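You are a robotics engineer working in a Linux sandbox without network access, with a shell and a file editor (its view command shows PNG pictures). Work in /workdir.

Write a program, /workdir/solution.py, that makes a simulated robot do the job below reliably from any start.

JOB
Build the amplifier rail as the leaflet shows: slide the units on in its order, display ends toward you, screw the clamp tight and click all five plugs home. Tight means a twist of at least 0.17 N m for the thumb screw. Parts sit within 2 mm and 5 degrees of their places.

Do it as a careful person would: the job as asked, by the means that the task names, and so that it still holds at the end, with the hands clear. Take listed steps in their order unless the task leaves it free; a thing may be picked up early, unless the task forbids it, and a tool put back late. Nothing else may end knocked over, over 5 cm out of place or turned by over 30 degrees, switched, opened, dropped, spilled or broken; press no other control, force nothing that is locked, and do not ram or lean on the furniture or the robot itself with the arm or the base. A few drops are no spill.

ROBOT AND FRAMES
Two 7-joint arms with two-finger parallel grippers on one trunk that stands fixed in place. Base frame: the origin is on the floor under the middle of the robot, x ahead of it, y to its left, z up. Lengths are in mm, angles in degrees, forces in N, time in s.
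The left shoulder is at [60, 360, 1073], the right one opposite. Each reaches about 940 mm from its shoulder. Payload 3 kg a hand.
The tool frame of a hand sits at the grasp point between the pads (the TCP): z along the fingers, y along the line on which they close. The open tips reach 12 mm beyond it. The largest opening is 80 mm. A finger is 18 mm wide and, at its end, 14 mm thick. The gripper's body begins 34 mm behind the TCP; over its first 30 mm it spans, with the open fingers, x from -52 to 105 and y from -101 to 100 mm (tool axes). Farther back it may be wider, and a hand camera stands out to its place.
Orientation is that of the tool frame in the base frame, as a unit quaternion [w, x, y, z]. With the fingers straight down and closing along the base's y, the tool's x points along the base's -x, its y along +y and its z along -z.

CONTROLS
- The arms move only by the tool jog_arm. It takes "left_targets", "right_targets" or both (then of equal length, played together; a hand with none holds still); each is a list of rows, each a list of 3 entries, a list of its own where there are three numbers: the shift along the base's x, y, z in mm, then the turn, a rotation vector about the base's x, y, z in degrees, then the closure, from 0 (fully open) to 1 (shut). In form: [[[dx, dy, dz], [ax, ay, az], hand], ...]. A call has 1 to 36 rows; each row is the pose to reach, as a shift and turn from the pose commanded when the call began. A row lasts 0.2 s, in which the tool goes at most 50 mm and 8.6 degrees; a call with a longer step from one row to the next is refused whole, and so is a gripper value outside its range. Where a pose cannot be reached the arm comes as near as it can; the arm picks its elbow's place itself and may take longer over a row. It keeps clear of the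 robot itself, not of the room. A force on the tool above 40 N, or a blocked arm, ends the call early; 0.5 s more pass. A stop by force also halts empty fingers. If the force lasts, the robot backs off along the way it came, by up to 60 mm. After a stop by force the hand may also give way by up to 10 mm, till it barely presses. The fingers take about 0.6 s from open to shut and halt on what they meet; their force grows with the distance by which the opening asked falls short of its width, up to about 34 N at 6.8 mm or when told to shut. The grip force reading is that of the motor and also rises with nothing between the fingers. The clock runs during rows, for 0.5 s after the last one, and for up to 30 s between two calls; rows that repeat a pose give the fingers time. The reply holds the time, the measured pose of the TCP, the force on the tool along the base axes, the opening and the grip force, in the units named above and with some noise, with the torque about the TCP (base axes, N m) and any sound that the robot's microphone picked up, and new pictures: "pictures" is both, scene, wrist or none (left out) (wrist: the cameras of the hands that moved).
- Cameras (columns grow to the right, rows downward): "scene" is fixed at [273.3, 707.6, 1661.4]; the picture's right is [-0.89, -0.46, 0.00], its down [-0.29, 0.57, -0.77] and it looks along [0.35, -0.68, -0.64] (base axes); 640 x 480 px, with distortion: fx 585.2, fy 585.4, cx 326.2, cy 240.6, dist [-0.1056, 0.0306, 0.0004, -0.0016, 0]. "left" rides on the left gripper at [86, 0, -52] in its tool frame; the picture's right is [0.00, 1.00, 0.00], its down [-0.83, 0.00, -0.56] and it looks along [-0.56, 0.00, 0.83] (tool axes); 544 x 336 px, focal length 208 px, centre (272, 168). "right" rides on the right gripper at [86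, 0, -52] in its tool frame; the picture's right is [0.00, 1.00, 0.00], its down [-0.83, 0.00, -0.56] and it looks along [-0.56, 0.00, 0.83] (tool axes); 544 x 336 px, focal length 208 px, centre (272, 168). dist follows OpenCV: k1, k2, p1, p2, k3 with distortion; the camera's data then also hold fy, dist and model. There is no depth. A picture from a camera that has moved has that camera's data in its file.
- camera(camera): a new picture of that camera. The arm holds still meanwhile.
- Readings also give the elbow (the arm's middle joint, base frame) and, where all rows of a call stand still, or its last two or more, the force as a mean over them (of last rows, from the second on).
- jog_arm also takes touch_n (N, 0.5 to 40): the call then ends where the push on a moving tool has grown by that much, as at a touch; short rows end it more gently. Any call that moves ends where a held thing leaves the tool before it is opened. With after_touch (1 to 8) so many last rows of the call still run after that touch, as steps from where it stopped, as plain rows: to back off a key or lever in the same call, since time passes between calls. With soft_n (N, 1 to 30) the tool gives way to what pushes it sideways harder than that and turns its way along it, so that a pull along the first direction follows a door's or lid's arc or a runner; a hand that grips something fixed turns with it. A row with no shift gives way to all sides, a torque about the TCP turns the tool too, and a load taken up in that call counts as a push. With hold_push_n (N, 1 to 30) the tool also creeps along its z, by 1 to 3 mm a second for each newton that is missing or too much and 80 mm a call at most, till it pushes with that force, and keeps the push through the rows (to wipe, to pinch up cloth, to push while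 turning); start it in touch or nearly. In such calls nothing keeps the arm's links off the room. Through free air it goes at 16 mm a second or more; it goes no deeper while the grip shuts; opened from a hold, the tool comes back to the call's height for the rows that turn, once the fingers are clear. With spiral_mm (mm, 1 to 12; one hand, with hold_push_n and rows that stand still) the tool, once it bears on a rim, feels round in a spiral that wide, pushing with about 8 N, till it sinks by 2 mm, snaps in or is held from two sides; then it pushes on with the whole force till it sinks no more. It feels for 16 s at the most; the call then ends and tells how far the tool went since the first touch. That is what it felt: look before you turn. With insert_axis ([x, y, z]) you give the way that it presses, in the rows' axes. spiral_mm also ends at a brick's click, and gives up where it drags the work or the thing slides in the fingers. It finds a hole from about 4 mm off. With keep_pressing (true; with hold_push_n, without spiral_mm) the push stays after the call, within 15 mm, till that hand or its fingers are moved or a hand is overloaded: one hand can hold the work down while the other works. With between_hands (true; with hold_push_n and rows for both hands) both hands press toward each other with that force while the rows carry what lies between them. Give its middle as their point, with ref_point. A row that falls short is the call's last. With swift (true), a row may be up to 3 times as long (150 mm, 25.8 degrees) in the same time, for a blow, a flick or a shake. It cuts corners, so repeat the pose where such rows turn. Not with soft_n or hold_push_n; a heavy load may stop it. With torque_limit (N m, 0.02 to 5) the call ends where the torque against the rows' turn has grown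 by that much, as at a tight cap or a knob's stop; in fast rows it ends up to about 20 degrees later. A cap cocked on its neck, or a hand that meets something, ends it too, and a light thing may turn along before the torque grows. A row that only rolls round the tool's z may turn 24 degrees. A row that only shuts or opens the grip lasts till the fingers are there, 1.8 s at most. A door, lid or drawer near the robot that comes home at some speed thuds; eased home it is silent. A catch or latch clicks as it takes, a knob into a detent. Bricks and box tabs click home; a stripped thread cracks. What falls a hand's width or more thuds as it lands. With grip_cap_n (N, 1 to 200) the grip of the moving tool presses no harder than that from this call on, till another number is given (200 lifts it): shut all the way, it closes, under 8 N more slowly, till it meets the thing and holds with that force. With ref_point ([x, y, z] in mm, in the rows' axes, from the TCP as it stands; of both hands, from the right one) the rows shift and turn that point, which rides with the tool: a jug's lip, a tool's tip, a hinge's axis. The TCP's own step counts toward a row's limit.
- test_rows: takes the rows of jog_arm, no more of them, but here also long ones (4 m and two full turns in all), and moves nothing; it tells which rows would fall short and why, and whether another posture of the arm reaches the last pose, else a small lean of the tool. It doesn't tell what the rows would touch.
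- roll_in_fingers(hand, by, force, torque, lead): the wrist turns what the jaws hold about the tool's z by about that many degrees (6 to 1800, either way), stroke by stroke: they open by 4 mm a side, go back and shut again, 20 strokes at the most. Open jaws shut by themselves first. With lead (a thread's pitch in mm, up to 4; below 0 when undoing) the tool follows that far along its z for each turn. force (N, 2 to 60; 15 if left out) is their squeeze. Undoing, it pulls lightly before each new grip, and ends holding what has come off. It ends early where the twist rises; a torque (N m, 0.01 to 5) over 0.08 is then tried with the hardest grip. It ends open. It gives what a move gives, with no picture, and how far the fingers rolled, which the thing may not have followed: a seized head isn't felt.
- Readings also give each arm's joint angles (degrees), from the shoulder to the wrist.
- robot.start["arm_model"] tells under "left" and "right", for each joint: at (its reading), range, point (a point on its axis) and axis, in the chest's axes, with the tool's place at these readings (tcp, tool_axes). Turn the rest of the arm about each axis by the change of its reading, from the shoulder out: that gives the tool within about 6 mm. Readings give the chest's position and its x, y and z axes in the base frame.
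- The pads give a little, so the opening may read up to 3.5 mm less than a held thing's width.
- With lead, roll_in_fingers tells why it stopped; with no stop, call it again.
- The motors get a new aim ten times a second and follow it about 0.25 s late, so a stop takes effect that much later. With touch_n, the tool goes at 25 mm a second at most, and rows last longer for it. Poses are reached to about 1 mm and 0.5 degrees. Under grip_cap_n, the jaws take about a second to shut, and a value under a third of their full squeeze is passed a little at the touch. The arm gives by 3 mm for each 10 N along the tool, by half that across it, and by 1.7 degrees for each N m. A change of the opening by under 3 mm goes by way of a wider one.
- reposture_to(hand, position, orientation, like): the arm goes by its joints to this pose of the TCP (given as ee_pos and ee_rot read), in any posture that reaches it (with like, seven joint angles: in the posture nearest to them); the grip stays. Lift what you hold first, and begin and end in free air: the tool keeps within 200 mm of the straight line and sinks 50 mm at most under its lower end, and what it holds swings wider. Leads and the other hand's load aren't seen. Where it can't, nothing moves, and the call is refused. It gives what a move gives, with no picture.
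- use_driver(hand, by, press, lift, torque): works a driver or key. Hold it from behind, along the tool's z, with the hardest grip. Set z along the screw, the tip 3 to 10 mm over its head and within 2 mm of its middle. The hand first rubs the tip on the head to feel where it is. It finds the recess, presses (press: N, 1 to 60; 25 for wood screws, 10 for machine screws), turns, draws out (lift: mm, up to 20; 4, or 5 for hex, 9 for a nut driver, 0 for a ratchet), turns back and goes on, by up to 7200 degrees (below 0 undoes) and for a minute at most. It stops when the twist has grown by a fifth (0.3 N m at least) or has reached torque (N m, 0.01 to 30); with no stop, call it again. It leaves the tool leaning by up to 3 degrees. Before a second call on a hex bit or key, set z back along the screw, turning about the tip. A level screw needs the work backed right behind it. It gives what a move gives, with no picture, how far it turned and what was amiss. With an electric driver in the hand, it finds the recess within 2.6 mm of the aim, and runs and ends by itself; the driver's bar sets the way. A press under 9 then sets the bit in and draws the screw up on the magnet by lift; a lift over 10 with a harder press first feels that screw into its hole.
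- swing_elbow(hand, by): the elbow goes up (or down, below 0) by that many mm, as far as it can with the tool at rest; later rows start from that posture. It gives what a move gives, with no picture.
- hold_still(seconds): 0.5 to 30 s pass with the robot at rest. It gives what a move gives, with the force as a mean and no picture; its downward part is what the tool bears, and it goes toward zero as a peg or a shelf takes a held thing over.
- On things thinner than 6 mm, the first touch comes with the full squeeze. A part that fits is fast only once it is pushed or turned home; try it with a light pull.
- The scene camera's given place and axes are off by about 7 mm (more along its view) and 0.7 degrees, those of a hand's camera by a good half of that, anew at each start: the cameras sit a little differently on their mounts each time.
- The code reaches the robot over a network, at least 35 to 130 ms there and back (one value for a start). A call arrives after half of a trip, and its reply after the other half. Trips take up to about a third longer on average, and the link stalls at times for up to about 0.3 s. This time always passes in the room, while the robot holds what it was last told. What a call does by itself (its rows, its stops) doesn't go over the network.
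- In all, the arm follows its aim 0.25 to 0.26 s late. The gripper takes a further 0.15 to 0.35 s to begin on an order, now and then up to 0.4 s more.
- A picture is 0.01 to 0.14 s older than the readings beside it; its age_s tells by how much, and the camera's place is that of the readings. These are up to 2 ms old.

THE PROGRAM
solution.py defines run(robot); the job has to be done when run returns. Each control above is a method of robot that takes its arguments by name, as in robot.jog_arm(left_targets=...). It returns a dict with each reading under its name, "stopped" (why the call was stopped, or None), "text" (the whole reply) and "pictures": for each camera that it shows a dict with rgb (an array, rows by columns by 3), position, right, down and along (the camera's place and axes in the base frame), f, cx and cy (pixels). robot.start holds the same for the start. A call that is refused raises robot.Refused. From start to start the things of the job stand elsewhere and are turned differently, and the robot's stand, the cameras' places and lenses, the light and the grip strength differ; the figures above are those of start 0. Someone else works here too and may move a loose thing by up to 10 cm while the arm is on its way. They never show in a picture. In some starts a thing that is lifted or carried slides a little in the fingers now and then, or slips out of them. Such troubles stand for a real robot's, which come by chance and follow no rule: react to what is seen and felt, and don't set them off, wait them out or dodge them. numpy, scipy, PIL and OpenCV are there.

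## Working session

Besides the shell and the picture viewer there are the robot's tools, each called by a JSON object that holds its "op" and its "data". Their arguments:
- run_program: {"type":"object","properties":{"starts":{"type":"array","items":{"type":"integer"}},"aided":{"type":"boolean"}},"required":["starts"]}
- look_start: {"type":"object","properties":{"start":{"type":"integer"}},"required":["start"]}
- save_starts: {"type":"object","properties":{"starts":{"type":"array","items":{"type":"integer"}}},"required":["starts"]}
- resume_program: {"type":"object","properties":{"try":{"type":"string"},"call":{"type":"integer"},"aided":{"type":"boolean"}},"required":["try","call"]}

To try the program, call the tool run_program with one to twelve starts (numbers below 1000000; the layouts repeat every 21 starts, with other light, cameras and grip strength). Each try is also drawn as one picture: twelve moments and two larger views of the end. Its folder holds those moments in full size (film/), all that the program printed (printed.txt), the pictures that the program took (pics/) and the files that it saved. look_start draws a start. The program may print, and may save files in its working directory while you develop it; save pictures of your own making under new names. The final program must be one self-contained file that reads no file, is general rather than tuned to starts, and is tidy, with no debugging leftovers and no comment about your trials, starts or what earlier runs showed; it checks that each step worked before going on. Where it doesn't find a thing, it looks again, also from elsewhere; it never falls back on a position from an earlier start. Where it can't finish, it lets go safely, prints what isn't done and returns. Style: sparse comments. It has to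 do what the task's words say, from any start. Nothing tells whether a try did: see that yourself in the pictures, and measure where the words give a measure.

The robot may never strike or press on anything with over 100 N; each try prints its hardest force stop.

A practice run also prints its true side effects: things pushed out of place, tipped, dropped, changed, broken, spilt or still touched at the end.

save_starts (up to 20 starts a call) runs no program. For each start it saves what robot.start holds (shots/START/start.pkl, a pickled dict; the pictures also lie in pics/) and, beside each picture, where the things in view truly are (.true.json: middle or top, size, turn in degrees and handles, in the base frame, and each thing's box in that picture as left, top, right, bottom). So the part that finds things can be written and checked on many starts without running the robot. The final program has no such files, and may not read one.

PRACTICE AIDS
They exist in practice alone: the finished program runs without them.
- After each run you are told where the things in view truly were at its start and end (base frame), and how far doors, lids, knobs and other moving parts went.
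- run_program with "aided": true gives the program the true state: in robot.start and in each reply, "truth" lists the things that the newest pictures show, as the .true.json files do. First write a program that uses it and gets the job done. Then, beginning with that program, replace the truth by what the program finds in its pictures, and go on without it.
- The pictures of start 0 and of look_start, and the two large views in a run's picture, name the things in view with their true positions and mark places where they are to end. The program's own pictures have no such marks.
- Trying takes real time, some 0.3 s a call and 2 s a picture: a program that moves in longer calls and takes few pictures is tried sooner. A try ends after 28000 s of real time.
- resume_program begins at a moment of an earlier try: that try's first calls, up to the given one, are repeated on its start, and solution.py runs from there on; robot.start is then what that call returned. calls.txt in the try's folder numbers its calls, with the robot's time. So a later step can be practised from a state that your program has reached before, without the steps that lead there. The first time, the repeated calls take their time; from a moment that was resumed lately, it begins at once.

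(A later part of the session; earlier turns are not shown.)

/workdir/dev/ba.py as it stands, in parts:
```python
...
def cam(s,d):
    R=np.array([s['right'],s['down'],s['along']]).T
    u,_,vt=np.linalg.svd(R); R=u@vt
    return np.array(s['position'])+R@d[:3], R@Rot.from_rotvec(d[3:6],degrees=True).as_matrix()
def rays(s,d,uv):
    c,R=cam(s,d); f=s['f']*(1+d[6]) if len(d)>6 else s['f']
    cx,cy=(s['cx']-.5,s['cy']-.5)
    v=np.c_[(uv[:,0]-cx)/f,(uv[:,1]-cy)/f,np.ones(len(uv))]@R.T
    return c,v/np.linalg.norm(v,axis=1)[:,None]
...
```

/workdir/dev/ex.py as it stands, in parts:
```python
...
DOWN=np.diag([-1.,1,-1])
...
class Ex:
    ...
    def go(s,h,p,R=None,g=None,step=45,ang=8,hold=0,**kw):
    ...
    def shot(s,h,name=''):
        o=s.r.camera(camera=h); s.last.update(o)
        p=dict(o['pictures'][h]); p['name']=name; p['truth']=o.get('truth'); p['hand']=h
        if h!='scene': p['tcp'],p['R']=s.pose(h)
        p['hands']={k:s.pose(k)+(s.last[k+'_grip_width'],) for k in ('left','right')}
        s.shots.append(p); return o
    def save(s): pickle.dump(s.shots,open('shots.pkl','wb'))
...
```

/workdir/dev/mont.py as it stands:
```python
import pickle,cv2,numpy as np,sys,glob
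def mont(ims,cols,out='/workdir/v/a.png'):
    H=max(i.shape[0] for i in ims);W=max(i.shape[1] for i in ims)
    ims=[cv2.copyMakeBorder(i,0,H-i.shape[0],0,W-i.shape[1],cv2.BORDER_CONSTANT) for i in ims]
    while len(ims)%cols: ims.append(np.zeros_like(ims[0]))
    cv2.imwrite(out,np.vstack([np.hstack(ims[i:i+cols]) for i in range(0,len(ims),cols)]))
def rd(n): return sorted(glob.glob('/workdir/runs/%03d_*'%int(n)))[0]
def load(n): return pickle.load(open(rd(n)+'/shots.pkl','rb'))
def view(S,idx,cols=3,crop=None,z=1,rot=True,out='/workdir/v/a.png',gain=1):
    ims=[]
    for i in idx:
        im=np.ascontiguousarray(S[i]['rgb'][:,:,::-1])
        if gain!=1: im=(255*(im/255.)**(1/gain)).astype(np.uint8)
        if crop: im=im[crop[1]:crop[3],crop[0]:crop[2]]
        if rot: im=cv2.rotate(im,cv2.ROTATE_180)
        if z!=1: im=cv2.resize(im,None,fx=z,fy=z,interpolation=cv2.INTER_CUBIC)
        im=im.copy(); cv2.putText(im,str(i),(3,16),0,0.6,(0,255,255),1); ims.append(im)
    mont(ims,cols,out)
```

```bash
cd /workdir/dev; cat > tri.py <<'E'
from ba import *
D=np.array([0.03,-2.4,0.3,.045,.01,.035])
def proj(s,P,d=D):
    c,R=cam(s,d); q=(np.array(P,float)-c)@R
    return np.stack([q[...,0]/q[...,2]*s['f']+s['cx']-.5,q[...,1]/q[...,2]*s['f']+s['cy']-.5],-1)
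def ortho(s,z,xr,yr,k=5,d=D):
    Y,X=np.meshgrid(np.arange(yr[1],yr[0],-1/k),np.arange(xr[1],xr[0],-1/k))
    uv=proj(s,np.stack([X,Y,X*0+z],-1),d).astype(np.float32)
    im=cv2.remap(s['rgb'][:,:,::-1],uv[...,0],uv[...,1],cv2.INTER_CUBIC)
    return im
def grid(im,xr,yr,k=5,st=10):
    im=(255*(im/255.)**.75).astype(np.uint8)
    for y in range(yr[0],yr[1],st):
        u=int((yr[1]-y)*k); cv2.line(im,(u,0),(u,8),(0,0,255)); cv2.putText(im,str(y),(u-14,20),0,.35,(0,0,255))
    for x in range(xr[0],xr[1],st):
        v=int((xr[1]-x)*k); cv2.line(im,(0,v),(8,v),(0,0,255)); cv2.putText(im,str(x),(10,v+4),0,.35,(0,0,255))
    return im
E
python3 -c "
from tri import *
S=load(4); xr=(660,780); yr=(-260,-40)
o=lambda z:np.mean([ortho(S[i],z,xr,yr) for i in (0,3,5)],0)
mont([grid(o(746),xr,yr),grid(o(758),xr,yr)],1)
"
```

```text
(no output)
```

View /workdir/v/a.png

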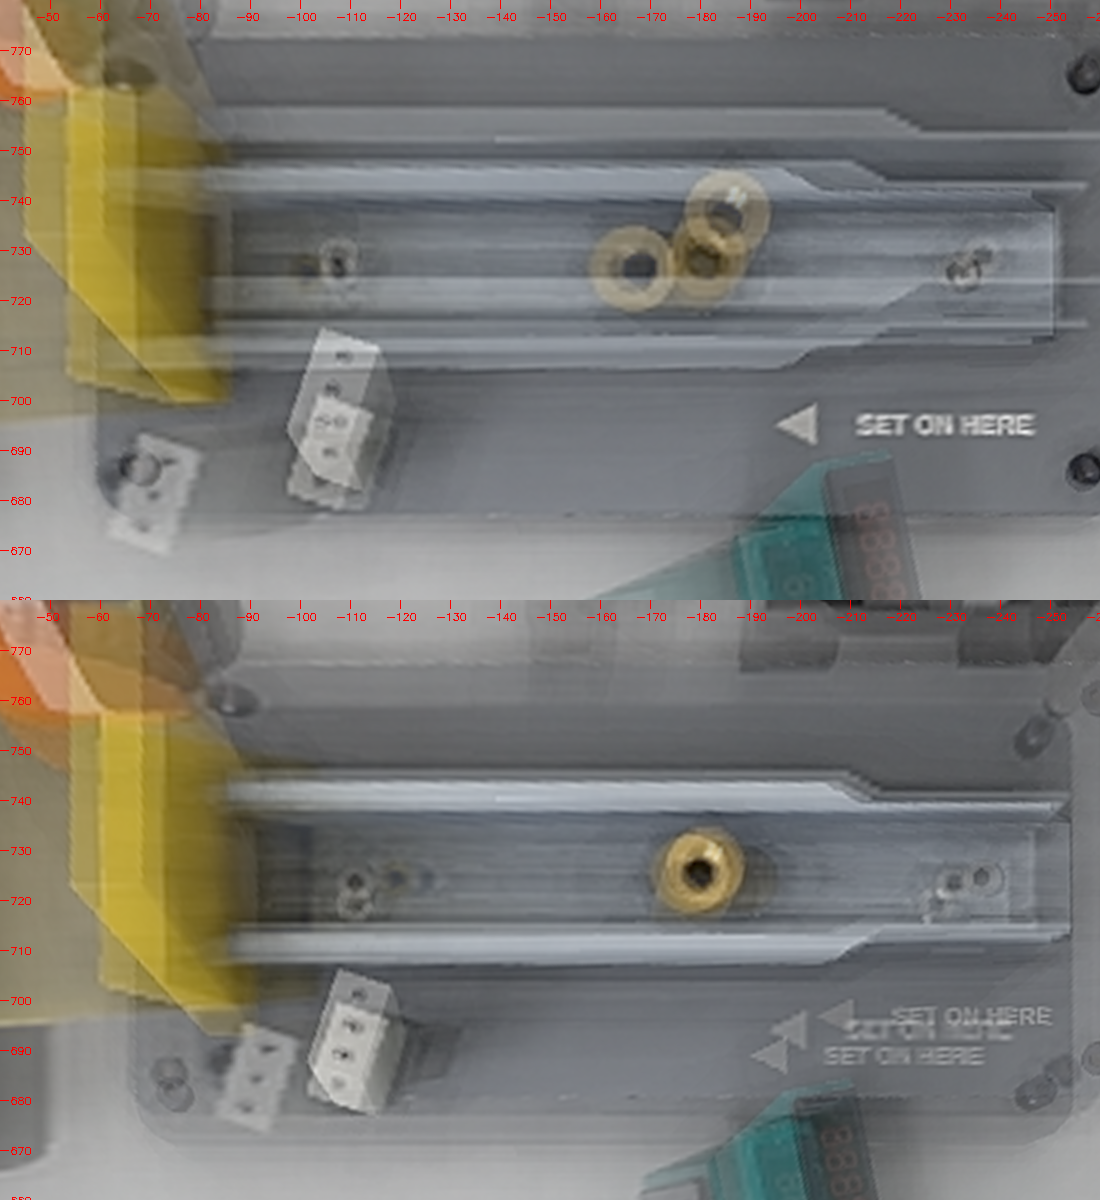

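```bash
cd /workdir
cat > solution.py <<'E'
import sys; sys.path.insert(0,'/workdir/dev')
from ex import *
def run(robot):
    e=Ex(robot); e.quiet=True
    e.go('left',[450,400,1030])
    for x,y in [(600,-560),(600,-400),(600,-240),(600,-80),(760,-80),(770,-240),(770,-400),(770,-560)]:
        e.go('right',[x,y,900],DOWN,hold=1); e.shot('right')
    e.go('right',[450,-450,1030])
    for x,y in [(600,200),(600,50),(600,-100),(760,50),(770,200)]:
        e.go('left',[x,y,900],DOWN,hold=1); e.shot('left')
    e.save()
E
```

```text
(no output)
```

{"op": "run_program", "data": {"starts": [0,2,4,5,6,7,8,10,13,14], "aided": true}}

```text
start 0: the program ran to its end; ended at 33 s after 28 calls; force stops 1, the hardest at 40 N; side effects: none; picture: runs/008_start0/film.png
truly, at the start (base frame, mm): gateway unit middle [698.0, -513.0, 758.0], turned 56.0 degrees; rail amplifier middle [574.0, -448.0, 759.0], turned 37.0 degrees; rail amplifier middle [801.0, -195.0, 759.0], turned 39.0 degrees; rail amplifier middle [677.0, -297.0, 759.0], turned -104.0 degrees; rail amplifier middle [665.0, -382.0, 759.0], turned -168.0 degrees; end unit middle [908.0, -392.0, 758.0], turned -25.0 degrees; end clamp middle [757.0, -328.0, 750.0], turned -36.0 degrees; terminal plug middle [808.0, -8.0, 752.0], turned -25.0 degrees; amplifier plug middle [802.0, 110.0, 752.0], turned 46.0 degrees; amplifier plug middle [625.0, -51.0, 745.0], turned 47.0 degrees; amplifier plug middle [771.0, 4.0, 752.0], turned 133.0 degrees; amplifier plug middle [809.0, 178.0, 752.0], turned -121.0 degrees; thumb screw middle [594.0, 122.0, 748.0], turned -175.0 degrees; plug board middle [715.0, 102.0, 753.0], turned -90.0 degrees
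truly, at the end (base frame, mm): gateway unit middle [698.0, -513.0, 758.0], turned 56.0 degrees; rail amplifier middle [574.0, -448.0, 759.0], turned 37.0 degrees; rail amplifier middle [677.0, -297.0, 759.0], turned -104.0 degrees; rail amplifier middle [665.0, -382.0, 759.0], turned -168.0 degrees; end unit middle [908.0, -392.0, 758.0], turned -25.0 degrees; end clamp middle [757.0, -328.0, 750.0], turned -36.0 degrees; terminal plug middle [808.0, -8.0, 752.0], turned -25.0 degrees; amplifier plug middle [802.0, 110.0, 752.0], turned 46.0 degrees; amplifier plug middle [625.0, -51.0, 745.0], turned 47.0 degrees; amplifier plug middle [771.0, 4.0, 752.0], turned 133.0 degrees; amplifier plug middle [809.0, 178.0, 752.0], turned -121.0 degrees; thumb screw middle [594.0, 122.0, 748.0], turned -175.0 degrees; plug board middle [715.0, 102.0, 753.0], turned -90.0 degrees; amplifier rail leaflet middle [948.0, -112.0, 873.0], turned -90.0 degrees
right -> [ 600 -560  900] at [ 593.1 -549.2  905.4] rot err 0.77 stopped in row 7 (right hand): the force on the tool passed its limit at 40 N (the readings are from after the stop); the commanded pose is now the measured one F [-0.5, 0.6, 0.2] w 80.4 gf 0.1 t 5.3 {}
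right -> [ 770 -560  900] at [ 770.7 -498.2  899.3] rot err 0.62 stopped in row 4 (right hand): the arm was blocked (forearm on something outside); the commanded pose is now the measured one F [-0.2, -0.2, 0.8] w 80.4 gf 0.1 t 19.1 {}

start 2: the program ran to its end; ended at 26 s after 28 calls; force stops 1, the hardest at 40 N; side effects: none; picture: runs/008_start2/film.png
truly, at the start (base frame, mm): gateway unit middle [835.0, -383.0, 758.0], turned 87.0 degrees; rail amplifier middle [674.0, -266.0, 759.0], turned 113.0 degrees; rail amplifier middle [651.0, -74.0, 759.0], turned 97.0 degrees; rail amplifier middle [682.0, -152.0, 759.0], turned 116.0 degrees; rail amplifier middle [685.0, -376.0, 759.0], turned -106.0 degrees; end unit middle [838.0, -228.0, 758.0], turned 12.0 degrees; end clamp middle [725.0, -530.0, 750.0], turned 0.0 degrees; terminal plug middle [764.0, 218.0, 752.0], turned 26.0 degrees; amplifier plug middle [852.0, 74.0, 752.0], turned -14.0 degrees; amplifier plug middle [663.0, -21.0, 752.0], turned 89.0 degrees; amplifier plug middle [860.0, -35.0, 752.0], turned -88.0 degrees; amplifier plug middle [745.0, -174.0, 758.0], turned -71.0 degrees; thumb screw middle [658.0, 35.0, 751.0], turned -115.0 degrees; blue work shorts middle [723.0, 665.0, 743.0]
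truly, at the end (base frame, mm): gateway unit middle [835.0, -383.0, 758.0], turned 87.0 degrees; rail amplifier middle [674.0, -266.0, 759.0], turned 113.0 degrees; rail amplifier middle [651.0, -74.0, 759.0], turned 97.0 degrees; rail amplifier middle [682.0, -152.0, 759.0], turned 116.0 degrees; rail amplifier middle [685.0, -376.0, 759.0], turned -106.0 degrees; end unit middle [838.0, -228.0, 758.0], turned 12.0 degrees; end clamp middle [725.0, -530.0, 750.0], turned 0.0 degrees; terminal plug middle [764.0, 218.0, 752.0], turned 26.0 degrees; amplifier plug middle [852.0, 74.0, 752.0], turned -14.0 degrees; amplifier plug middle [663.0, -21.0, 752.0], turned 89.0 degrees; amplifier plug middle [860.0, -35.0, 752.0], turned -88.0 degrees; amplifier plug middle [745.0, -174.0, 758.0], turned -71.0 degrees; thumb screw middle [658.0, 35.0, 751.0], turned -115.0 degrees; plug board middle [715.0, 104.0, 753.0], turned -100.0 degrees; amplifier rail leaflet middle [1007.0, -60.0, 873.0], turned -97.0 degrees
right -> [ 600 -560  900] at [ 547.6 -503.4  958.4] rot err 0.66 stopped in row 6 (right hand): the arm was blocked; the commanded pose is now the measured one F [0.0, 1.2, -0.6] w 80.1 gf 0.0 t 3.0 {}
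right -> [ 770 -560  900] at [ 770.  -522.2  903.6] rot err 0.88 stopped in row 5 (right hand): the arm was blocked (forearm on something outside); the commanded pose is now the measured one F [-0.5, 1.1, -0.1] w 80.1 gf 0.1 t 15.1 {}
right -> [ 450 -450 1030] at [ 481.5 -457.1 1017. ] rot err 0.71 stopped in row 8 (right hand): the force on the tool passed its limit at 40 N (the readings are from after the stop); the commanded pose is now the measured one F [-0.3, 0.2, -1.3] w 80.1 gf 0.1 t 17.4 {}

start 4: the program ran to its end; ended at 30 s after 28 calls; force stops 2, the hardest at 53 N; side effects: none; picture: runs/008_start4/film.png
truly, at the start (base frame, mm): gateway unit middle [636.0, -104.0, 758.0], turned 37.0 degrees; rail amplifier middle [682.0, -286.0, 759.0], turned 6.0 degrees; rail amplifier middle [788.0, -338.0, 759.0], turned -72.0 degrees; rail amplifier middle [645.0, -529.0, 759.0], turned 171.0 degrees; rail amplifier middle [717.0, -433.0, 759.0], turned -89.0 degrees; end unit middle [746.0, -276.0, 758.0], turned 129.0 degrees; end clamp middle [606.0, -429.0, 750.0], turned 154.0 degrees; terminal plug middle [679.0, 113.0, 752.0], turned 119.0 degrees; amplifier plug middle [716.0, -132.0, 752.0], turned 103.0 degrees; amplifier plug middle [664.0, -184.0, 752.0], turned -140.0 degrees; amplifier plug middle [652.0, -11.0, 752.0], turned 103.0 degrees; amplifier plug middle [806.0, 18.0, 752.0], turned 33.0 degrees; thumb screw middle [624.0, 54.0, 748.0], turned 147.0 degrees; plug board middle [765.0, 102.0, 753.0], turned -90.0 degrees; door middle [-1.0, -566.0, 999.0], turned to 0.0 degrees (shut 0.0, open 100.0)
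truly, at the end (base frame, mm): gateway unit middle [636.0, -104.0, 758.0], turned 37.0 degrees; rail amplifier middle [682.0, -286.0, 759.0], turned 6.0 degrees; rail amplifier middle [788.0, -338.0, 759.0], turned -72.0 degrees; rail amplifier middle [645.0, -529.0, 759.0], turned 171.0 degrees; rail amplifier middle [717.0, -433.0, 759.0], turned -89.0 degrees; end unit middle [746.0, -276.0, 758.0], turned 129.0 degrees; end clamp middle [606.0, -429.0, 750.0], turned 154.0 degrees; terminal plug middle [679.0, 113.0, 752.0], turned 119.0 degrees; amplifier plug middle [716.0, -132.0, 752.0], turned 103.0 degrees; amplifier plug middle [664.0, -184.0, 752.0], turned -140.0 degrees; amplifier plug middle [652.0, -11.0, 752.0], turned 103.0 degrees; amplifier plug middle [806.0, 18.0, 752.0], turned 33.0 degrees; thumb screw middle [624.0, 54.0, 748.0], turned 147.0 degrees; plug board middle [765.0, 102.0, 753.0], turned -90.0 degrees; amplifier rail leaflet middle [956.0, -179.0, 873.0], turned -95.0 degrees
truly, parts that move: door turns from 0 (shut) to 100 (open) degrees: 0 at the start, 0 to 0 on the way, 0 at the end
right -> [ 600 -560  900] at [ 438.9 -430.  1033.5] rot err 0.81 stopped in row 4 (right hand): the force on the tool passed its limit at 48 N (the readings are from after the stop); the commanded pose is now the measured one F [0.4, 0.9, 0.4] w 79.9 gf 0.1 t 4.0 {}
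right -> [ 770 -560  900] at [ 772.7 -534.7  898. ] rot err 1.04 stopped in row 5 (right hand): the arm was blocked (forearm on something outside); the commanded pose is now the measured one F [-0.2, -0.1, -0.1] w 79.9 gf 0.1 t 17.4 {}
right -> [ 450 -450 1030] at [ 480.9 -456.9 1016. ] rot err 1.30 stopped in row 8 (right hand): the force on the tool passed its limit at 53 N (the readings are from after the stop); the commanded pose is now the measured one F [0.7, 0.3, 0.3] w 79.9 gf 0.0 t 19.8 {}

start 5: the program ran to its end; ended at 29 s after 28 calls; force stops 0; side effects: none; picture: runs/008_start5/film.png
truly, at the start (base frame, mm): gateway unit middle [619.0, -457.0, 758.0], turned 48.0 degrees; rail amplifier middle [607.0, -199.0, 759.0], turned 83.0 degrees; rail amplifier middle [940.0, -487.0, 759.0], turned 166.0 degrees; rail amplifier middle [644.0, -341.0, 759.0], turned -65.0 degrees; rail amplifier middle [616.0, -271.0, 759.0], turned 154.0 degrees; end unit middle [739.0, -352.0, 758.0], turned -66.0 degrees; end clamp middle [693.0, -513.0, 750.0], turned 4.0 degrees; terminal plug middle [724.0, -220.0, 769.0], turned -108.0 degrees; amplifier plug middle [812.0, 56.0, 752.0], turned 68.0 degrees; amplifier plug middle [629.0, 106.0, 752.0], turned -166.0 degrees; amplifier plug middle [764.0, 156.0, 752.0], turned -43.0 degrees; amplifier plug middle [607.0, 8.0, 752.0], turned 179.0 degrees; thumb screw middle [774.0, -285.0, 748.0], turned 60.0 degrees; plug board middle [715.0, 52.0, 753.0], turned -90.0 degrees; amplifier rail leaflet middle [959.0, -111.0, 873.0], turned -91.0 degrees
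truly, at the end (base frame, mm): gateway unit middle [619.0, -457.0, 758.0], turned 48.0 degrees; rail amplifier middle [607.0, -199.0, 759.0], turned 83.0 degrees; rail amplifier middle [940.0, -487.0, 759.0], turned 166.0 degrees; rail amplifier middle [644.0, -341.0, 759.0], turned -65.0 degrees; rail amplifier middle [616.0, -271.0, 759.0], turned 154.0 degrees; end unit middle [739.0, -352.0, 758.0], turned -66.0 degrees; end clamp middle [693.0, -513.0, 750.0], turned 4.0 degrees; terminal plug middle [724.0, -220.0, 769.0], turned -108.0 degrees; amplifier plug middle [812.0, 56.0, 752.0], turned 68.0 degrees; amplifier plug middle [629.0, 106.0, 752.0], turned -166.0 degrees; amplifier plug middle [764.0, 156.0, 752.0], turned -43.0 degrees; amplifier plug middle [607.0, 8.0, 752.0], turned 179.0 degrees; thumb screw middle [774.0, -285.0, 748.0], turned 60.0 degrees; plug board middle [715.0, 52.0, 753.0], turned -90.0 degrees; amplifier rail leaflet middle [959.0, -111.0, 873.0], turned -91.0 degrees

start 6: the program ran to its end; ended at 28 s after 28 calls; force stops 1, the hardest at 40 N; side effects: none; picture: runs/008_start6/film.png
truly, at the start (base frame, mm): gateway unit middle [629.0, -264.0, 758.0], turned 18.0 degrees; rail amplifier middle [745.0, -258.0, 759.0], turned -11.0 degrees; rail amplifier middle [611.0, -52.0, 759.0], turned 165.0 degrees; rail amplifier middle [771.0, -423.0, 759.0], turned -62.0 degrees; rail amplifier middle [581.0, -468.0, 759.0], turned 100.0 degrees; end unit middle [758.0, -333.0, 758.0], turned 110.0 degrees; end clamp middle [562.0, -391.0, 750.0], turned 96.0 degrees; terminal plug middle [606.0, 117.0, 752.0], turned 178.0 degrees; amplifier plug middle [643.0, -169.0, 745.0], turned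 3.0 degrees; amplifier plug middle [624.0, 180.0, 752.0], turned 160.0 degrees; amplifier plug middle [816.0, 44.0, 752.0], turned -47.0 degrees; amplifier plug middle [743.0, 188.0, 752.0], turned 66.0 degrees; thumb screw middle [760.0, -162.0, 755.0], turned 147.0 degrees; plug board middle [715.0, 102.0, 753.0], turned -90.0 degrees
truly, at the end (base frame, mm): gateway unit middle [629.0, -264.0, 758.0], turned 18.0 degrees; rail amplifier middle [745.0, -258.0, 759.0], turned -11.0 degrees; rail amplifier middle [611.0, -52.0, 759.0], turned 165.0 degrees; rail amplifier middle [771.0, -423.0, 759.0], turned -62.0 degrees; rail amplifier middle [581.0, -468.0, 759.0], turned 100.0 degrees; end unit middle [758.0, -333.0, 758.0], turned 110.0 degrees; end clamp middle [562.0, -391.0, 750.0], turned 96.0 degrees; terminal plug middle [606.0, 117.0, 752.0], turned 178.0 degrees; amplifier plug middle [643.0, -169.0, 745.0], turned 3.0 degrees; amplifier plug middle [624.0, 180.0, 752.0], turned 160.0 degrees; amplifier plug middle [816.0, 44.0, 752.0], turned -47.0 degrees; amplifier plug middle [743.0, 188.0, 752.0], turned 66.0 degrees; thumb screw middle [760.0, -162.0, 755.0], turned 147.0 degrees; plug board middle [715.0, 102.0, 753.0], turned -90.0 degrees; amplifier rail leaflet middle [955.0, -146.0, 873.0], turned -91.0 degrees
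right -> [ 600 -560  900] at [ 599.9 -549.6  900.8] rot err 0.74 stopped in row 8 (right hand): the force on the tool passed its limit at 40 N (the readings are from after the stop); the commanded pose is now the measured one F [-1.6, 4.1, 0.2] w 80.2 gf 0.0 t 4.5 {}
right -> [ 770 -560  900] at [ 769.9 -506.7  900.9] rot err 0.50 stopped in row 5 (right hand): the arm was blocked (forearm on something outside); the commanded pose is now the measured one F [0.0, -0.6, -0.2] w 80.2 gf 0.0 t 16.1 {}

start 7: the program ran to its end; ended at 31 s after 28 calls; force stops 1, the hardest at 40 N; side effects: none; picture: runs/008_start7/film.png
truly, at the start (base frame, mm): gateway unit middle [785.0, -287.0, 758.0], turned 124.0 degrees; rail amplifier middle [560.0, -146.0, 759.0], turned -51.0 degrees; rail amplifier middle [819.0, -521.0, 759.0], turned 130.0 degrees; rail amplifier middle [719.0, -350.0, 759.0], turned -169.0 degrees; rail amplifier middle [581.0, -372.0, 759.0], turned 69.0 degrees; end unit middle [658.0, -203.0, 758.0], turned 175.0 degrees; end clamp middle [801.0, -193.0, 750.0], turned 49.0 degrees; terminal plug middle [583.0, 31.0, 752.0], turned -16.0 degrees; amplifier plug middle [694.0, -81.0, 758.0], turned -67.0 degrees; amplifier plug middle [637.0, 26.0, 745.0], turned -91.0 degrees; amplifier plug middle [797.0, -68.0, 752.0], turned 14.0 degrees; amplifier plug middle [655.0, -70.0, 752.0], turned 23.0 degrees; thumb screw middle [580.0, 69.0, 748.0], turned -78.0 degrees; plug board middle [735.0, 71.0, 753.0], turned -106.0 degrees
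truly, at the end (base frame, mm): gateway unit middle [785.0, -287.0, 758.0], turned 124.0 degrees; rail amplifier middle [560.0, -146.0, 759.0], turned -51.0 degrees; rail amplifier middle [819.0, -521.0, 759.0], turned 130.0 degrees; rail amplifier middle [719.0, -350.0, 759.0], turned -169.0 degrees; rail amplifier middle [581.0, -372.0, 759.0], turned 69.0 degrees; end unit middle [658.0, -203.0, 758.0], turned 175.0 degrees; end clamp middle [801.0, -193.0, 750.0], turned 49.0 degrees; terminal plug middle [583.0, 31.0, 752.0], turned -16.0 degrees; amplifier plug middle [694.0, -81.0, 758.0], turned -67.0 degrees; amplifier plug middle [637.0, 26.0, 745.0], turned -91.0 degrees; amplifier plug middle [797.0, -68.0, 752.0], turned 14.0 degrees; amplifier plug middle [655.0, -70.0, 752.0], turned 23.0 degrees; thumb screw middle [580.0, 69.0, 748.0], turned -78.0 degrees; plug board middle [735.0, 71.0, 753.0], turned -106.0 degrees; amplifier rail leaflet middle [949.0, -171.0, 873.0], turned -92.0 degrees
right -> [ 600 -560  900] at [ 594.8 -549.4  906.2] rot err 0.41 stopped in row 6 (right hand): the force on the tool passed its limit at 40 N (the readings are from after the stop); the commanded pose is now the measured one F [-0.7, 0.8, 1.1] w 80.0 gf 0.0 t 4.0 {}
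right -> [ 770 -560  900] at [ 771.5 -497.6  898.9] rot err 0.69 stopped in row 4 (right hand): the arm was blocked (forearm on something outside); the commanded pose is now the measured one F [0.2, -1.2, -0.1] w 80.0 gf 0.1 t 17.4 {}

start 8: the program ran to its end; ended at 29 s after 28 calls; force stops 2, the hardest at 40 N; side effects: none; picture: runs/008_start8/film.png
truly, at the start (base frame, mm): gateway unit middle [836.0, -158.0, 758.0], turned 2.0 degrees; rail amplifier middle [622.0, -324.0, 759.0], turned 136.0 degrees; rail amplifier middle [776.0, -438.0, 759.0], turned 91.0 degrees; rail amplifier middle [642.0, -404.0, 759.0], turned 82.0 degrees; rail amplifier middle [635.0, -504.0, 759.0], turned -175.0 degrees; end unit middle [941.0, -393.0, 758.0], turned -17.0 degrees; end clamp middle [810.0, -301.0, 750.0], turned 66.0 degrees; terminal plug middle [666.0, -92.0, 752.0], turned 144.0 degrees; amplifier plug middle [678.0, 79.0, 752.0], turned 152.0 degrees; amplifier plug middle [667.0, -160.0, 752.0], turned 2.0 degrees; amplifier plug middle [688.0, 122.0, 745.0], turned -15.0 degrees; amplifier plug middle [664.0, -268.0, 752.0], turned 15.0 degrees; thumb screw middle [661.0, -51.0, 749.0], turned -146.0 degrees; plug board middle [794.0, 91.0, 753.0], turned -82.0 degrees
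truly, at the end (base frame, mm): gateway unit middle [836.0, -158.0, 758.0], turned 2.0 degrees; rail amplifier middle [622.0, -324.0, 759.0], turned 136.0 degrees; rail amplifier middle [776.0, -438.0, 759.0], turned 91.0 degrees; rail amplifier middle [642.0, -404.0, 759.0], turned 82.0 degrees; rail amplifier middle [635.0, -504.0, 759.0], turned -175.0 degrees; end unit middle [941.0, -393.0, 758.0], turned -17.0 degrees; end clamp middle [810.0, -301.0, 750.0], turned 66.0 degrees; terminal plug middle [666.0, -92.0, 752.0], turned 144.0 degrees; amplifier plug middle [678.0, 79.0, 752.0], turned 152.0 degrees; amplifier plug middle [667.0, -160.0, 752.0], turned 2.0 degrees; amplifier plug middle [688.0, 122.0, 745.0], turned -15.0 degrees; amplifier plug middle [664.0, -268.0, 752.0], turned 15.0 degrees; thumb screw middle [661.0, -51.0, 749.0], turned -146.0 degrees; plug board middle [794.0, 91.0, 753.0], turned -82.0 degrees; amplifier rail leaflet middle [1003.0, -121.0, 873.0], turned -88.0 degrees
right -> [ 600 -560  900] at [ 594.  -548.8  913.9] rot err 0.58 stopped in row 7 (right hand): the force on the tool passed its limit at 40 N (the readings are from after the stop); the commanded pose is now the measured one F [0.0, 0.2, 0.9] w 80.0 gf 0.1 t 4.3 {}
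right -> [ 770 -560  900] at [ 771.3 -527.1  903.7] rot err 1.17 stopped in row 5 (right hand): the arm was blocked; the commanded pose is now the measured one F [-0.1, 0.4, 0.3] w 80.0 gf 0.0 t 17.4 {}
right -> [ 450 -450 1030] at [ 481.3 -452.6 1017.6] rot err 0.87 stopped in row 8 (right hand): the force on the tool passed its limit at 40 N (the readings are from after the stop); the commanded pose is now the measured one F [1.5, 0.0, 0.4] w 80.0 gf 0.1 t 19.8 {}

start 10: the program ran to its end; ended at 28 s after 28 calls; force stops 0; side effects: none; picture: runs/008_start10/film.png
truly, at the start (base frame, mm): gateway unit middle [641.0, -171.0, 758.0], turned 26.0 degrees; rail amplifier middle [665.0, -344.0, 759.0], turned 46.0 degrees; rail amplifier middle [765.0, -302.0, 759.0], turned -113.0 degrees; rail amplifier middle [788.0, -185.0, 759.0], turned 13.0 degrees; rail amplifier middle [569.0, -420.0, 759.0], turned 169.0 degrees; end unit middle [675.0, -497.0, 758.0], turned 46.0 degrees; end clamp middle [622.0, -417.0, 750.0], turned 33.0 degrees; terminal plug middle [591.0, -75.0, 752.0], turned 77.0 degrees; amplifier plug middle [725.0, -131.0, 762.0], turned -69.0 degrees; amplifier plug middle [646.0, 1.0, 752.0], turned 101.0 degrees; amplifier plug middle [605.0, -22.0, 752.0], turned -167.0 degrees; amplifier plug middle [802.0, -103.0, 752.0], turned 155.0 degrees; thumb screw middle [565.0, 18.0, 748.0], turned 56.0 degrees; plug board middle [715.0, 52.0, 753.0], turned -90.0 degrees
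truly, at the end (base frame, mm): gateway unit middle [641.0, -171.0, 758.0], turned 26.0 degrees; rail amplifier middle [665.0, -344.0, 759.0], turned 46.0 degrees; rail amplifier middle [765.0, -302.0, 759.0], turned -113.0 degrees; rail amplifier middle [788.0, -185.0, 759.0], turned 13.0 degrees; rail amplifier middle [569.0, -420.0, 759.0], turned 169.0 degrees; end unit middle [675.0, -497.0, 758.0], turned 46.0 degrees; end clamp middle [622.0, -417.0, 750.0], turned 33.0 degrees; terminal plug middle [591.0, -75.0, 752.0], turned 77.0 degrees; amplifier plug middle [725.0, -131.0, 762.0], turned -69.0 degrees; amplifier plug middle [646.0, 1.0, 752.0], turned 101.0 degrees; amplifier plug middle [605.0, -22.0, 752.0], turned -167.0 degrees; amplifier plug middle [802.0, -103.0, 752.0], turned 155.0 degrees; thumb screw middle [565.0, 18.0, 748.0], turned 56.0 degrees; plug board middle [715.0, 52.0, 753.0], turned -90.0 degrees; amplifier rail leaflet middle [964.0, -187.0, 873.0], turned -92.0 degrees

start 13: the program ran to its end; ended at 30 s after 28 calls; force stops 0; side effects: none; picture: runs/008_start13/film.png
truly, at the start (base frame, mm): gateway unit middle [584.0, -341.0, 758.0], turned 116.0 degrees; rail amplifier middle [612.0, -630.0, 759.0], turned -166.0 degrees; rail amplifier middle [838.0, -532.0, 759.0], turned 154.0 degrees; rail amplifier middle [617.0, -436.0, 759.0], turned 176.0 degrees; rail amplifier middle [799.0, -231.0, 759.0], turned -18.0 degrees; end unit middle [615.0, -259.0, 758.0], turned -99.0 degrees; end clamp middle [700.0, -505.0, 750.0], turned -65.0 degrees; terminal plug middle [571.0, -136.0, 752.0], turned -66.0 degrees; amplifier plug middle [605.0, -220.0, 752.0], turned 24.0 degrees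; amplifier plug middle [758.0, -191.0, 758.0], turned -166.0 degrees; amplifier plug middle [736.0, -362.0, 745.0], turned 168.0 degrees; amplifier plug middle [692.0, -277.0, 758.0], turned 48.0 degrees; thumb screw middle [815.0, 71.0, 748.0], turned -151.0 degrees; plug board middle [715.0, 2.0, 753.0], turned -90.0 degrees
truly, at the end (base frame, mm): gateway unit middle [584.0, -341.0, 758.0], turned 116.0 degrees; rail amplifier middle [612.0, -630.0, 759.0], turned -166.0 degrees; rail amplifier middle [838.0, -532.0, 759.0], turned 154.0 degrees; rail amplifier middle [617.0, -436.0, 759.0], turned 176.0 degrees; rail amplifier middle [799.0, -231.0, 759.0], turned -18.0 degrees; end unit middle [615.0, -259.0, 758.0], turned -99.0 degrees; end clamp middle [700.0, -505.0, 750.0], turned -65.0 degrees; terminal plug middle [571.0, -136.0, 752.0], turned -66.0 degrees; amplifier plug middle [605.0, -220.0, 752.0], turned 24.0 degrees; amplifier plug middle [758.0, -191.0, 758.0], turned -166.0 degrees; amplifier plug middle [736.0, -362.0, 745.0], turned 168.0 degrees; amplifier plug middle [692.0, -277.0, 758.0], turned 48.0 degrees; thumb screw middle [815.0, 71.0, 748.0], turned -151.0 degrees; plug board middle [715.0, 2.0, 753.0], turned -90.0 degrees; blue work shorts middle [673.0, 565.0, 743.0]

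start 14: the program ran to its end; ended at 29 s after 28 calls; force stops 2, the hardest at 42 N; side effects: none; picture: runs/008_start14/film.png
truly, at the start (base frame, mm): gateway unit middle [632.0, -238.0, 758.0], turned 128.0 degrees; rail amplifier middle [800.0, -362.0, 759.0], turned 110.0 degrees; rail amplifier middle [702.0, -80.0, 759.0], turned -148.0 degrees; rail amplifier middle [655.0, -461.0, 759.0], turned 137.0 degrees; rail amplifier middle [672.0, -376.0, 759.0], turned -87.0 degrees; end unit middle [776.0, -478.0, 758.0], turned 142.0 degrees; end clamp middle [766.0, -294.0, 750.0], turned 25.0 degrees; terminal plug middle [748.0, 187.0, 746.0], turned 26.0 degrees; amplifier plug middle [735.0, 10.0, 752.0], turned -128.0 degrees; amplifier plug middle [643.0, -23.0, 752.0], turned -54.0 degrees; amplifier plug middle [602.0, 185.0, 752.0], turned -68.0 degrees; amplifier plug middle [835.0, -232.0, 752.0], turned -62.0 degrees; thumb screw middle [741.0, -174.0, 754.0], turned -151.0 degrees; plug board middle [661.0, 118.0, 753.0], turned -82.0 degrees
truly, at the end (base frame, mm): gateway unit middle [632.0, -238.0, 758.0], turned 128.0 degrees; rail amplifier middle [800.0, -362.0, 759.0], turned 110.0 degrees; rail amplifier middle [702.0, -80.0, 759.0], turned -148.0 degrees; rail amplifier middle [655.0, -461.0, 759.0], turned 137.0 degrees; rail amplifier middle [672.0, -376.0, 759.0], turned -87.0 degrees; end unit middle [776.0, -478.0, 758.0], turned 142.0 degrees; end clamp middle [766.0, -294.0, 750.0], turned 25.0 degrees; terminal plug middle [748.0, 187.0, 746.0], turned 26.0 degrees; amplifier plug middle [735.0, 10.0, 752.0], turned -128.0 degrees; amplifier plug middle [643.0, -23.0, 752.0], turned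 -54.0 degrees; amplifier plug middle [602.0, 185.0, 752.0], turned -68.0 degrees; amplifier plug middle [835.0, -232.0, 752.0], turned -62.0 degrees; thumb screw middle [741.0, -174.0, 754.0], turned -151.0 degrees; plug board middle [661.0, 118.0, 753.0], turned -82.0 degrees; amplifier rail leaflet middle [1000.0, -168.0, 873.0], turned -89.0 degrees
right -> [ 600 -560  900] at [ 591.9 -549.6  904.8] rot err 0.71 stopped in row 8 (right hand): the force on the tool passed its limit at 40 N (the readings are from after the stop); the commanded pose is now the measured one F [-1.4, 2.3, 0.3] w 80.0 gf 0.1 t 4.4 {}
right -> [ 770 -560  900] at [ 770.5 -532.1  900.6] rot err 0.58 stopped in row 5 (right hand): the arm was blocked (forearm on something outside); the commanded pose is now the measured one F [-0.3, 0.1, 0.0] w 80.0 gf 0.1 t 17.4 {}
right -> [ 450 -450 1030] at [ 482.6 -457.2 1017.7] rot err 0.92 stopped in row 8 (right hand): the force on the tool passed its limit at 42 N (the readings are from after the stop); the commanded pose is now the measured one F [0.0, -0.4, 0.5] w 80.0 gf 0.0 t 19.8 {}
```

```bash
cd /workdir/dev
python3 -c "
from tri import *
ims=[cv2.imread(f'../shots/{i}/pics/000_right.png') for i in (4,0,13,14)]
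ims=[cv2.resize(cv2.rotate((255*(i/255.)**.7).astype(np.uint8),cv2.ROTATE_180),None,fx=1.18,fy=1.18) for i in ims]
mont(ims+[cv2.imread(f'../shots/{i}/pics/000_scene.png') for i in (13,14)],2)
"
```

```text
(no output)
```

View /workdir/v/a.png

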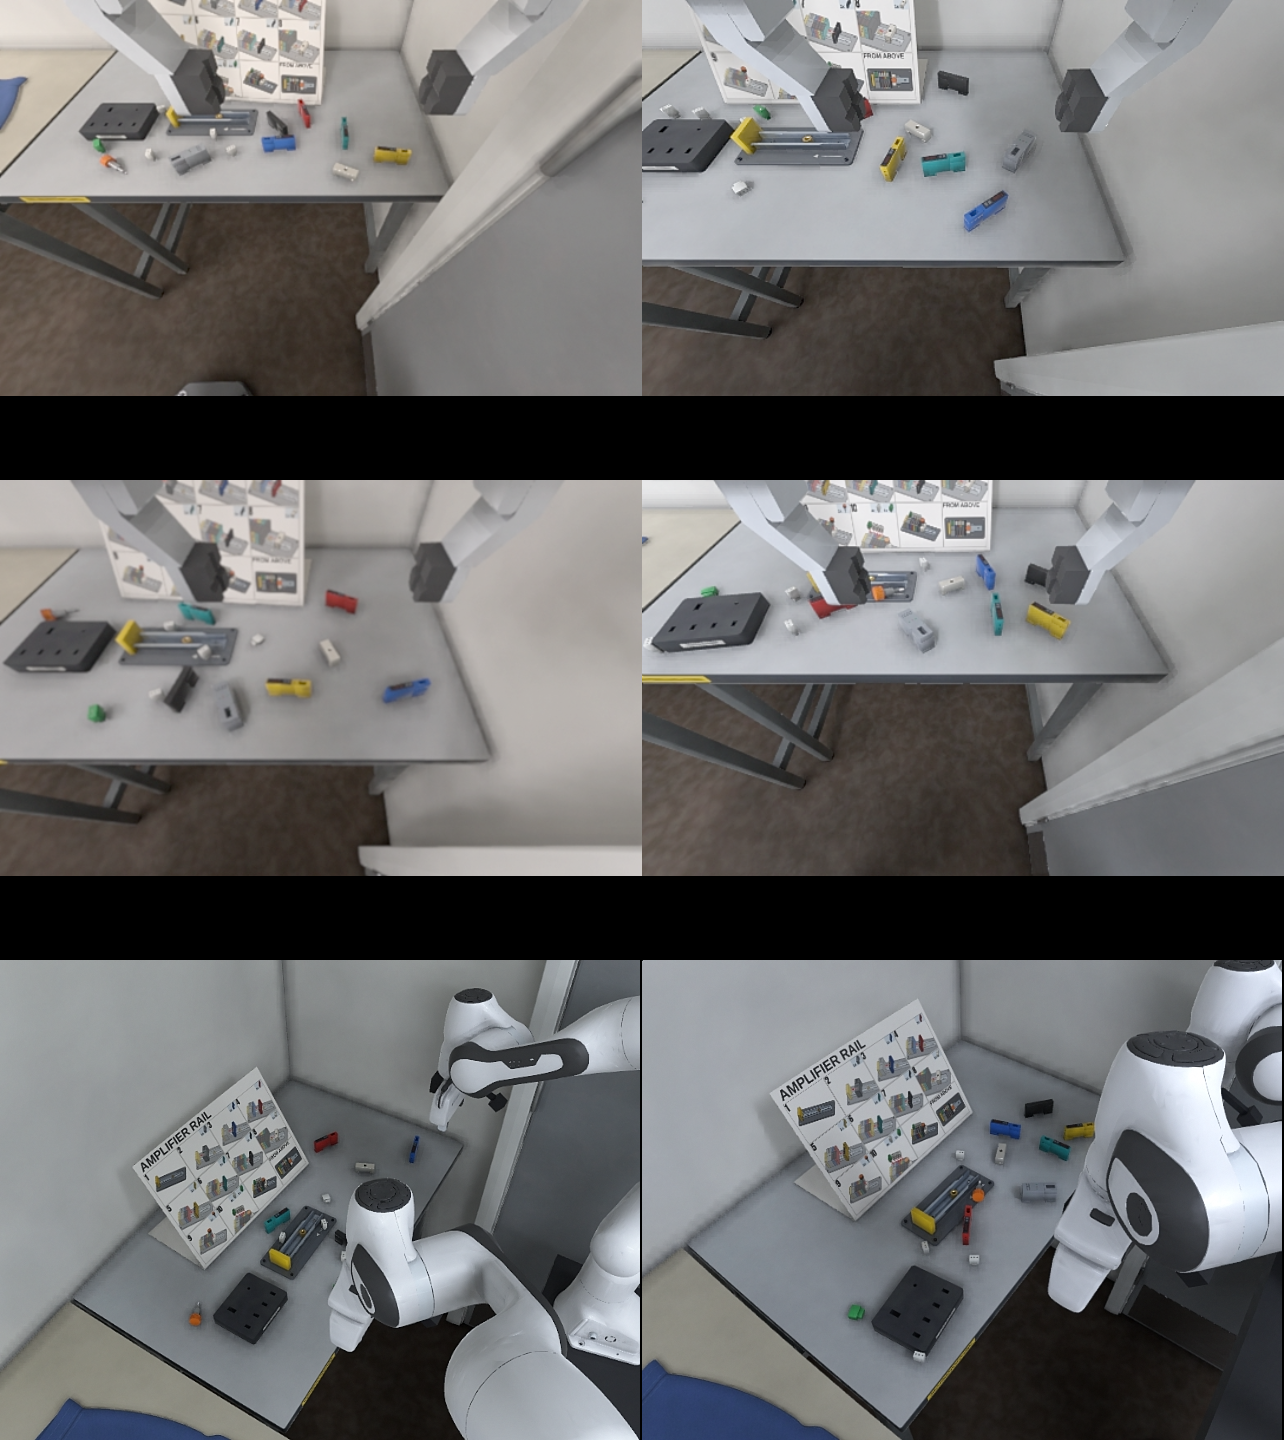

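```bash
cd /workdir/dev; python3 -c "
from tri import *
def hit(i,u,v,z):
    s=pickle.load(open(f'../shots/{i}/start.pkl','rb'))['pictures']['right']
    c,d=rays(s,np.zeros(6),np.array([[543-u/1.18,335-v/1.18]])); return (c+d[0]*(z-c[2])/d[0][2]).round()
print(0,hit(0,483,262,740),hit(0,353,362,0),hit(0,356,376,0),hit(0,405,48,740))
print(4,hit(4,443,197,740),hit(4,358,322,0),hit(4,362,333,0),hit(4,401,48,740))
print(13,hit(13,491,279,740),hit(13,360,368,0),hit(13,415,68,740),hit(13,107,68,740))
print(14,hit(14,528,195,740),hit(14,378,333,0),hit(14,382,345,0))
"
cd ..; cat > solution.py <<'E'
import sys; sys.path.insert(0,'/workdir/dev')
from ex import *
def run(robot):
    e=Ex(robot); e.quiet=True
    def pr(n,o): print(n,o['right_ee_pos'],o['right_elbow'],o['right_joint angles'],o['stopped'])
    e.go('left',[450,400,1030])
    for p in [(600,-400,900),(770,-400,900),(770,-450,900),(770,-450,800),(770,-450,900),(770,-100,900),(770,-450,900),(770,-470,900)]:
        pr('go',e.go('right',p,DOWN,hold=1))
    o=robot.swing_elbow(hand='right',by=30); pr('swing',o); print(o['text'][:200])
    o=robot.swing_elbow(hand='right',by=-20); pr('swing',o)
    pr('go',e.go('right',(700,-400,900),DOWN,hold=1))
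    q=list(e.last['right_joint angles']); q[0]+=25; q[2]-=40; q[4]+=30
    o=robot.reposture_to(hand='right',position=[700,-400,900],orientation=[0,0,1,0],like=q); pr('rep',o); print(q,o['text'][:200])
    for p in [(700,-400,900),(700,-450,900),(770,-450,900),(770,-500,900),(800,-520,850),(700,-400,900),(770,-100,900),(700,-400,900)]:
        pr('go',e.go('right',p,DOWN,hold=1))
E
```

```text
0 [ 497. -634.  740.] [ 389. -528.    0.] [ 348. -536.    0.] [1098. -644.  740.]
4 [ 551. -621.  740.] [ 422. -535.    0.] [ 381. -547.    0.] [1165. -651.  740.]
13 [ 506. -737.  740.] [ 393. -636.    0.] [1087. -752.  740.] [1085.  106.  740.]
14 [ 555. -633.  740.] [ 439. -533.    0.] [ 401. -542.    0.]
```

{"op": "run_program", "data": {"starts": [7], "aided": true}}

```text
start 7: the program ran to its end; ended at 34 s after 21 calls; force stops 0; side effects: none; picture: runs/009_start7/film.png
truly, at the start (base frame, mm): gateway unit middle [785.0, -287.0, 758.0], turned 124.0 degrees; rail amplifier middle [560.0, -146.0, 759.0], turned -51.0 degrees; rail amplifier middle [819.0, -521.0, 759.0], turned 130.0 degrees; rail amplifier middle [719.0, -350.0, 759.0], turned -169.0 degrees; rail amplifier middle [581.0, -372.0, 759.0], turned 69.0 degrees; end unit middle [658.0, -203.0, 758.0], turned 175.0 degrees; end clamp middle [801.0, -193.0, 750.0], turned 49.0 degrees; terminal plug middle [583.0, 31.0, 752.0], turned -16.0 degrees; amplifier plug middle [694.0, -81.0, 758.0], turned -67.0 degrees; amplifier plug middle [637.0, 26.0, 745.0], turned -91.0 degrees; amplifier plug middle [797.0, -68.0, 752.0], turned 14.0 degrees; amplifier plug middle [655.0, -70.0, 752.0], turned 23.0 degrees; thumb screw middle [580.0, 69.0, 748.0], turned -78.0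 degrees; plug board middle [735.0, 71.0, 753.0], turned -106.0 degrees
truly, at the end (base frame, mm): gateway unit middle [785.0, -287.0, 758.0], turned 124.0 degrees; rail amplifier middle [560.0, -146.0, 759.0], turned -51.0 degrees; rail amplifier middle [819.0, -521.0, 759.0], turned 130.0 degrees; rail amplifier middle [719.0, -350.0, 759.0], turned -169.0 degrees; rail amplifier middle [581.0, -372.0, 759.0], turned 69.0 degrees; end unit middle [658.0, -203.0, 758.0], turned 175.0 degrees; end clamp middle [801.0, -193.0, 750.0], turned 49.0 degrees; terminal plug middle [583.0, 31.0, 752.0], turned -16.0 degrees; amplifier plug middle [694.0, -81.0, 758.0], turned -67.0 degrees; amplifier plug middle [637.0, 26.0, 745.0], turned -91.0 degrees; amplifier plug middle [797.0, -68.0, 752.0], turned 14.0 degrees; amplifier plug middle [655.0, -70.0, 752.0], turned 23.0 degrees; thumb screw middle [580.0, 69.0, 748.0], turned -78.0 degrees; amplifier rail leaflet middle [949.0, -171.0, 873.0], turned -92.0 degrees
.0, 1361.0] [-5.5, 13.4, 1.5, 129.2, -0.6, 37.5, -3.6] None
go [767.7, -399.8, 899.8] [320.8, -375.9, 1266.0] [-4.3, 38.9, 1.3, 87.3, -1.1, 53.9, -2.6] None
go [767.6, -450.5, 900.5] [323.6, -398.2, 1263.0] [-7.8, 39.7, 0.7, 85.9, -0.5, 54.5, -7.0] None
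go [769.0, -449.2, 798.9] [350.6, -395.4, 1215.0] [-7.6, 49.6, 0.6, 84.7, -0.6, 45.7, -6.9] None
go [770.7, -448.3, 899.7] [327.3, -395.6, 1260.2] [-7.6, 40.2, 0.6, 85.2, -0.5, 54.7, -6.8] None
go [770.7, -100.6, 903.4] [340.0, -265.3, 1219.7] [17.2, 48.7, 4.2, 69.7, -3.6, 61.8, 21.7] None
go [770.7, -450.6, 900.7] [324.7, -397.3, 1259.6] [-7.5, 40.2, 0.3, 84.9, -0.2, 54.9, -7.1] None
go [770.0, -470.3, 900.2] [323.2, -400.1, 1258.8] [-8.9, 40.7, 0.1, 84.1, -0.1, 55.2, -8.8] None
swing [770.1, -470.5, 900.3] [323.2, -400.1, 1258.8] [-8.9, 40.7, 0.1, 84.1, -0.1, 55.2, -8.8] None
clock: 17.1
left_ee_pos: [450.3, 399.7, 1029.6]
left_ee_rot: [0.0, 0.0, 1.0, 0.0]
left_contact_force: [0.1, -0.2, 0.6]
left_wrist_torque: [-0.03, -0.03, -0.01]
left_grip_width: 80.0
left_grasp_force: 
swing [770.2, -469.5, 900.4] [324.0, -418.0, 1258.9] [-13.6, 40.9, 6.1, 84.1, -5.0, 55.4, -6.1] stopped (right hand): the arm was blocked (forearm on something outside); the commanded pose is now the measured one
go [700.2, -400.7, 902.6] [276.8, -384.4, 1317.6] [-10.5, 27.6, 7.4, 106.3, -4.8, 46.3, -0.6] None
rep [700.0, -399.8, 900.4] [279.5, -326.8, 1309.0] [16.6, 29.6, -22.1, 106.1, 15.1, 47.1, -13.2] None
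[14.5, 27.6, -32.6, 106.3, 25.2, 46.3, -0.6] clock: 21.2
left_ee_pos: [450.2, 399.4, 1029.9]
left_ee_rot: [0.0, 0.0, 1.0, 0.0]
left_contact_force: [0.0, 0.1, -1.3]
left_wrist_torque: [0.03, -0.03, -0.01]
left_grip_width: 80.0
left_grasp_force: 0
go [699.9, -400.0, 900.2] [279.5, -326.8, 1309.0] [16.6, 29.6, -22.1, 106.1, 14.9, 47.1, -13.1] None
go [699.9, -450.5, 900.0] [289.5, -344.1, 1305.5] [12.3, 30.5, -22.4, 104.7, 15.5, 47.7, -17.7] None
go [770.0, -451.2, 899.0] [330.0, -349.0, 1254.6] [8.5, 42.2, -20.3, 84.8, 16.5, 56.0, -16.2] None
go [769.3, -501.2, 898.6] [336.0, -368.5, 1250.2] [4.2, 43.6, -20.3, 82.3, 16.8, 57.0, -20.1] None
go [799.9, -520.1, 848.7] [363.1, -384.9, 1189.8] [0.0, 54.9, -18.4, 69.5, 17.9, 58.3, -20.4] None
go [700.1, -399.0, 899.1] [282.9, -326.7, 1310.7] [16.7, 29.7, -22.0, 106.2, 15.0, 46.8, -13.0] None
go [767.1, -100.5, 901.2] [322.5, -230.0, 1220.0] [31.2, 49.1, -16.4, 71.1, 14.1, 61.6, 13.5] None
go [701.3, -403.0, 902.3] [284.0, -326.0, 1312.3] [16.6, 29.7, -22.4, 105.7, 15.1, 47.5, -13.4] None
```

```bash
cd /workdir; head -8 runs/009*/printed.txt | cut -c1-200
```

```text
go [598.6, -397.8, 899.5] [212.9, -371.0, 1361.0] [-5.5, 13.4, 1.5, 129.2, -0.6, 37.5, -3.6] None
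go [767.7, -399.8, 899.8] [320.8, -375.9, 1266.0] [-4.3, 38.9, 1.3, 87.3, -1.1, 53.9, -2.6] None
go [767.6, -450.5, 900.5] [323.6, -398.2, 1263.0] [-7.8, 39.7, 0.7, 85.9, -0.5, 54.5, -7.0] None
go [769.0, -449.2, 798.9] [350.6, -395.4, 1215.0] [-7.6, 49.6, 0.6, 84.7, -0.6, 45.7, -6.9] None
go [770.7, -448.3, 899.7] [327.3, -395.6, 1260.2] [-7.6, 40.2, 0.6, 85.2, -0.5, 54.7, -6.8] None
go [770.7, -100.6, 903.4] [340.0, -265.3, 1219.7] [17.2, 48.7, 4.2, 69.7, -3.6, 61.8, 21.7] None
go [770.7, -450.6, 900.7] [324.7, -397.3, 1259.6] [-7.5, 40.2, 0.3, 84.9, -0.2, 54.9, -7.1] None
go [770.0, -470.3, 900.2] [323.2, -400.1, 1258.8] [-8.9, 40.7, 0.1, 84.1, -0.1, 55.2, -8.8] None
```

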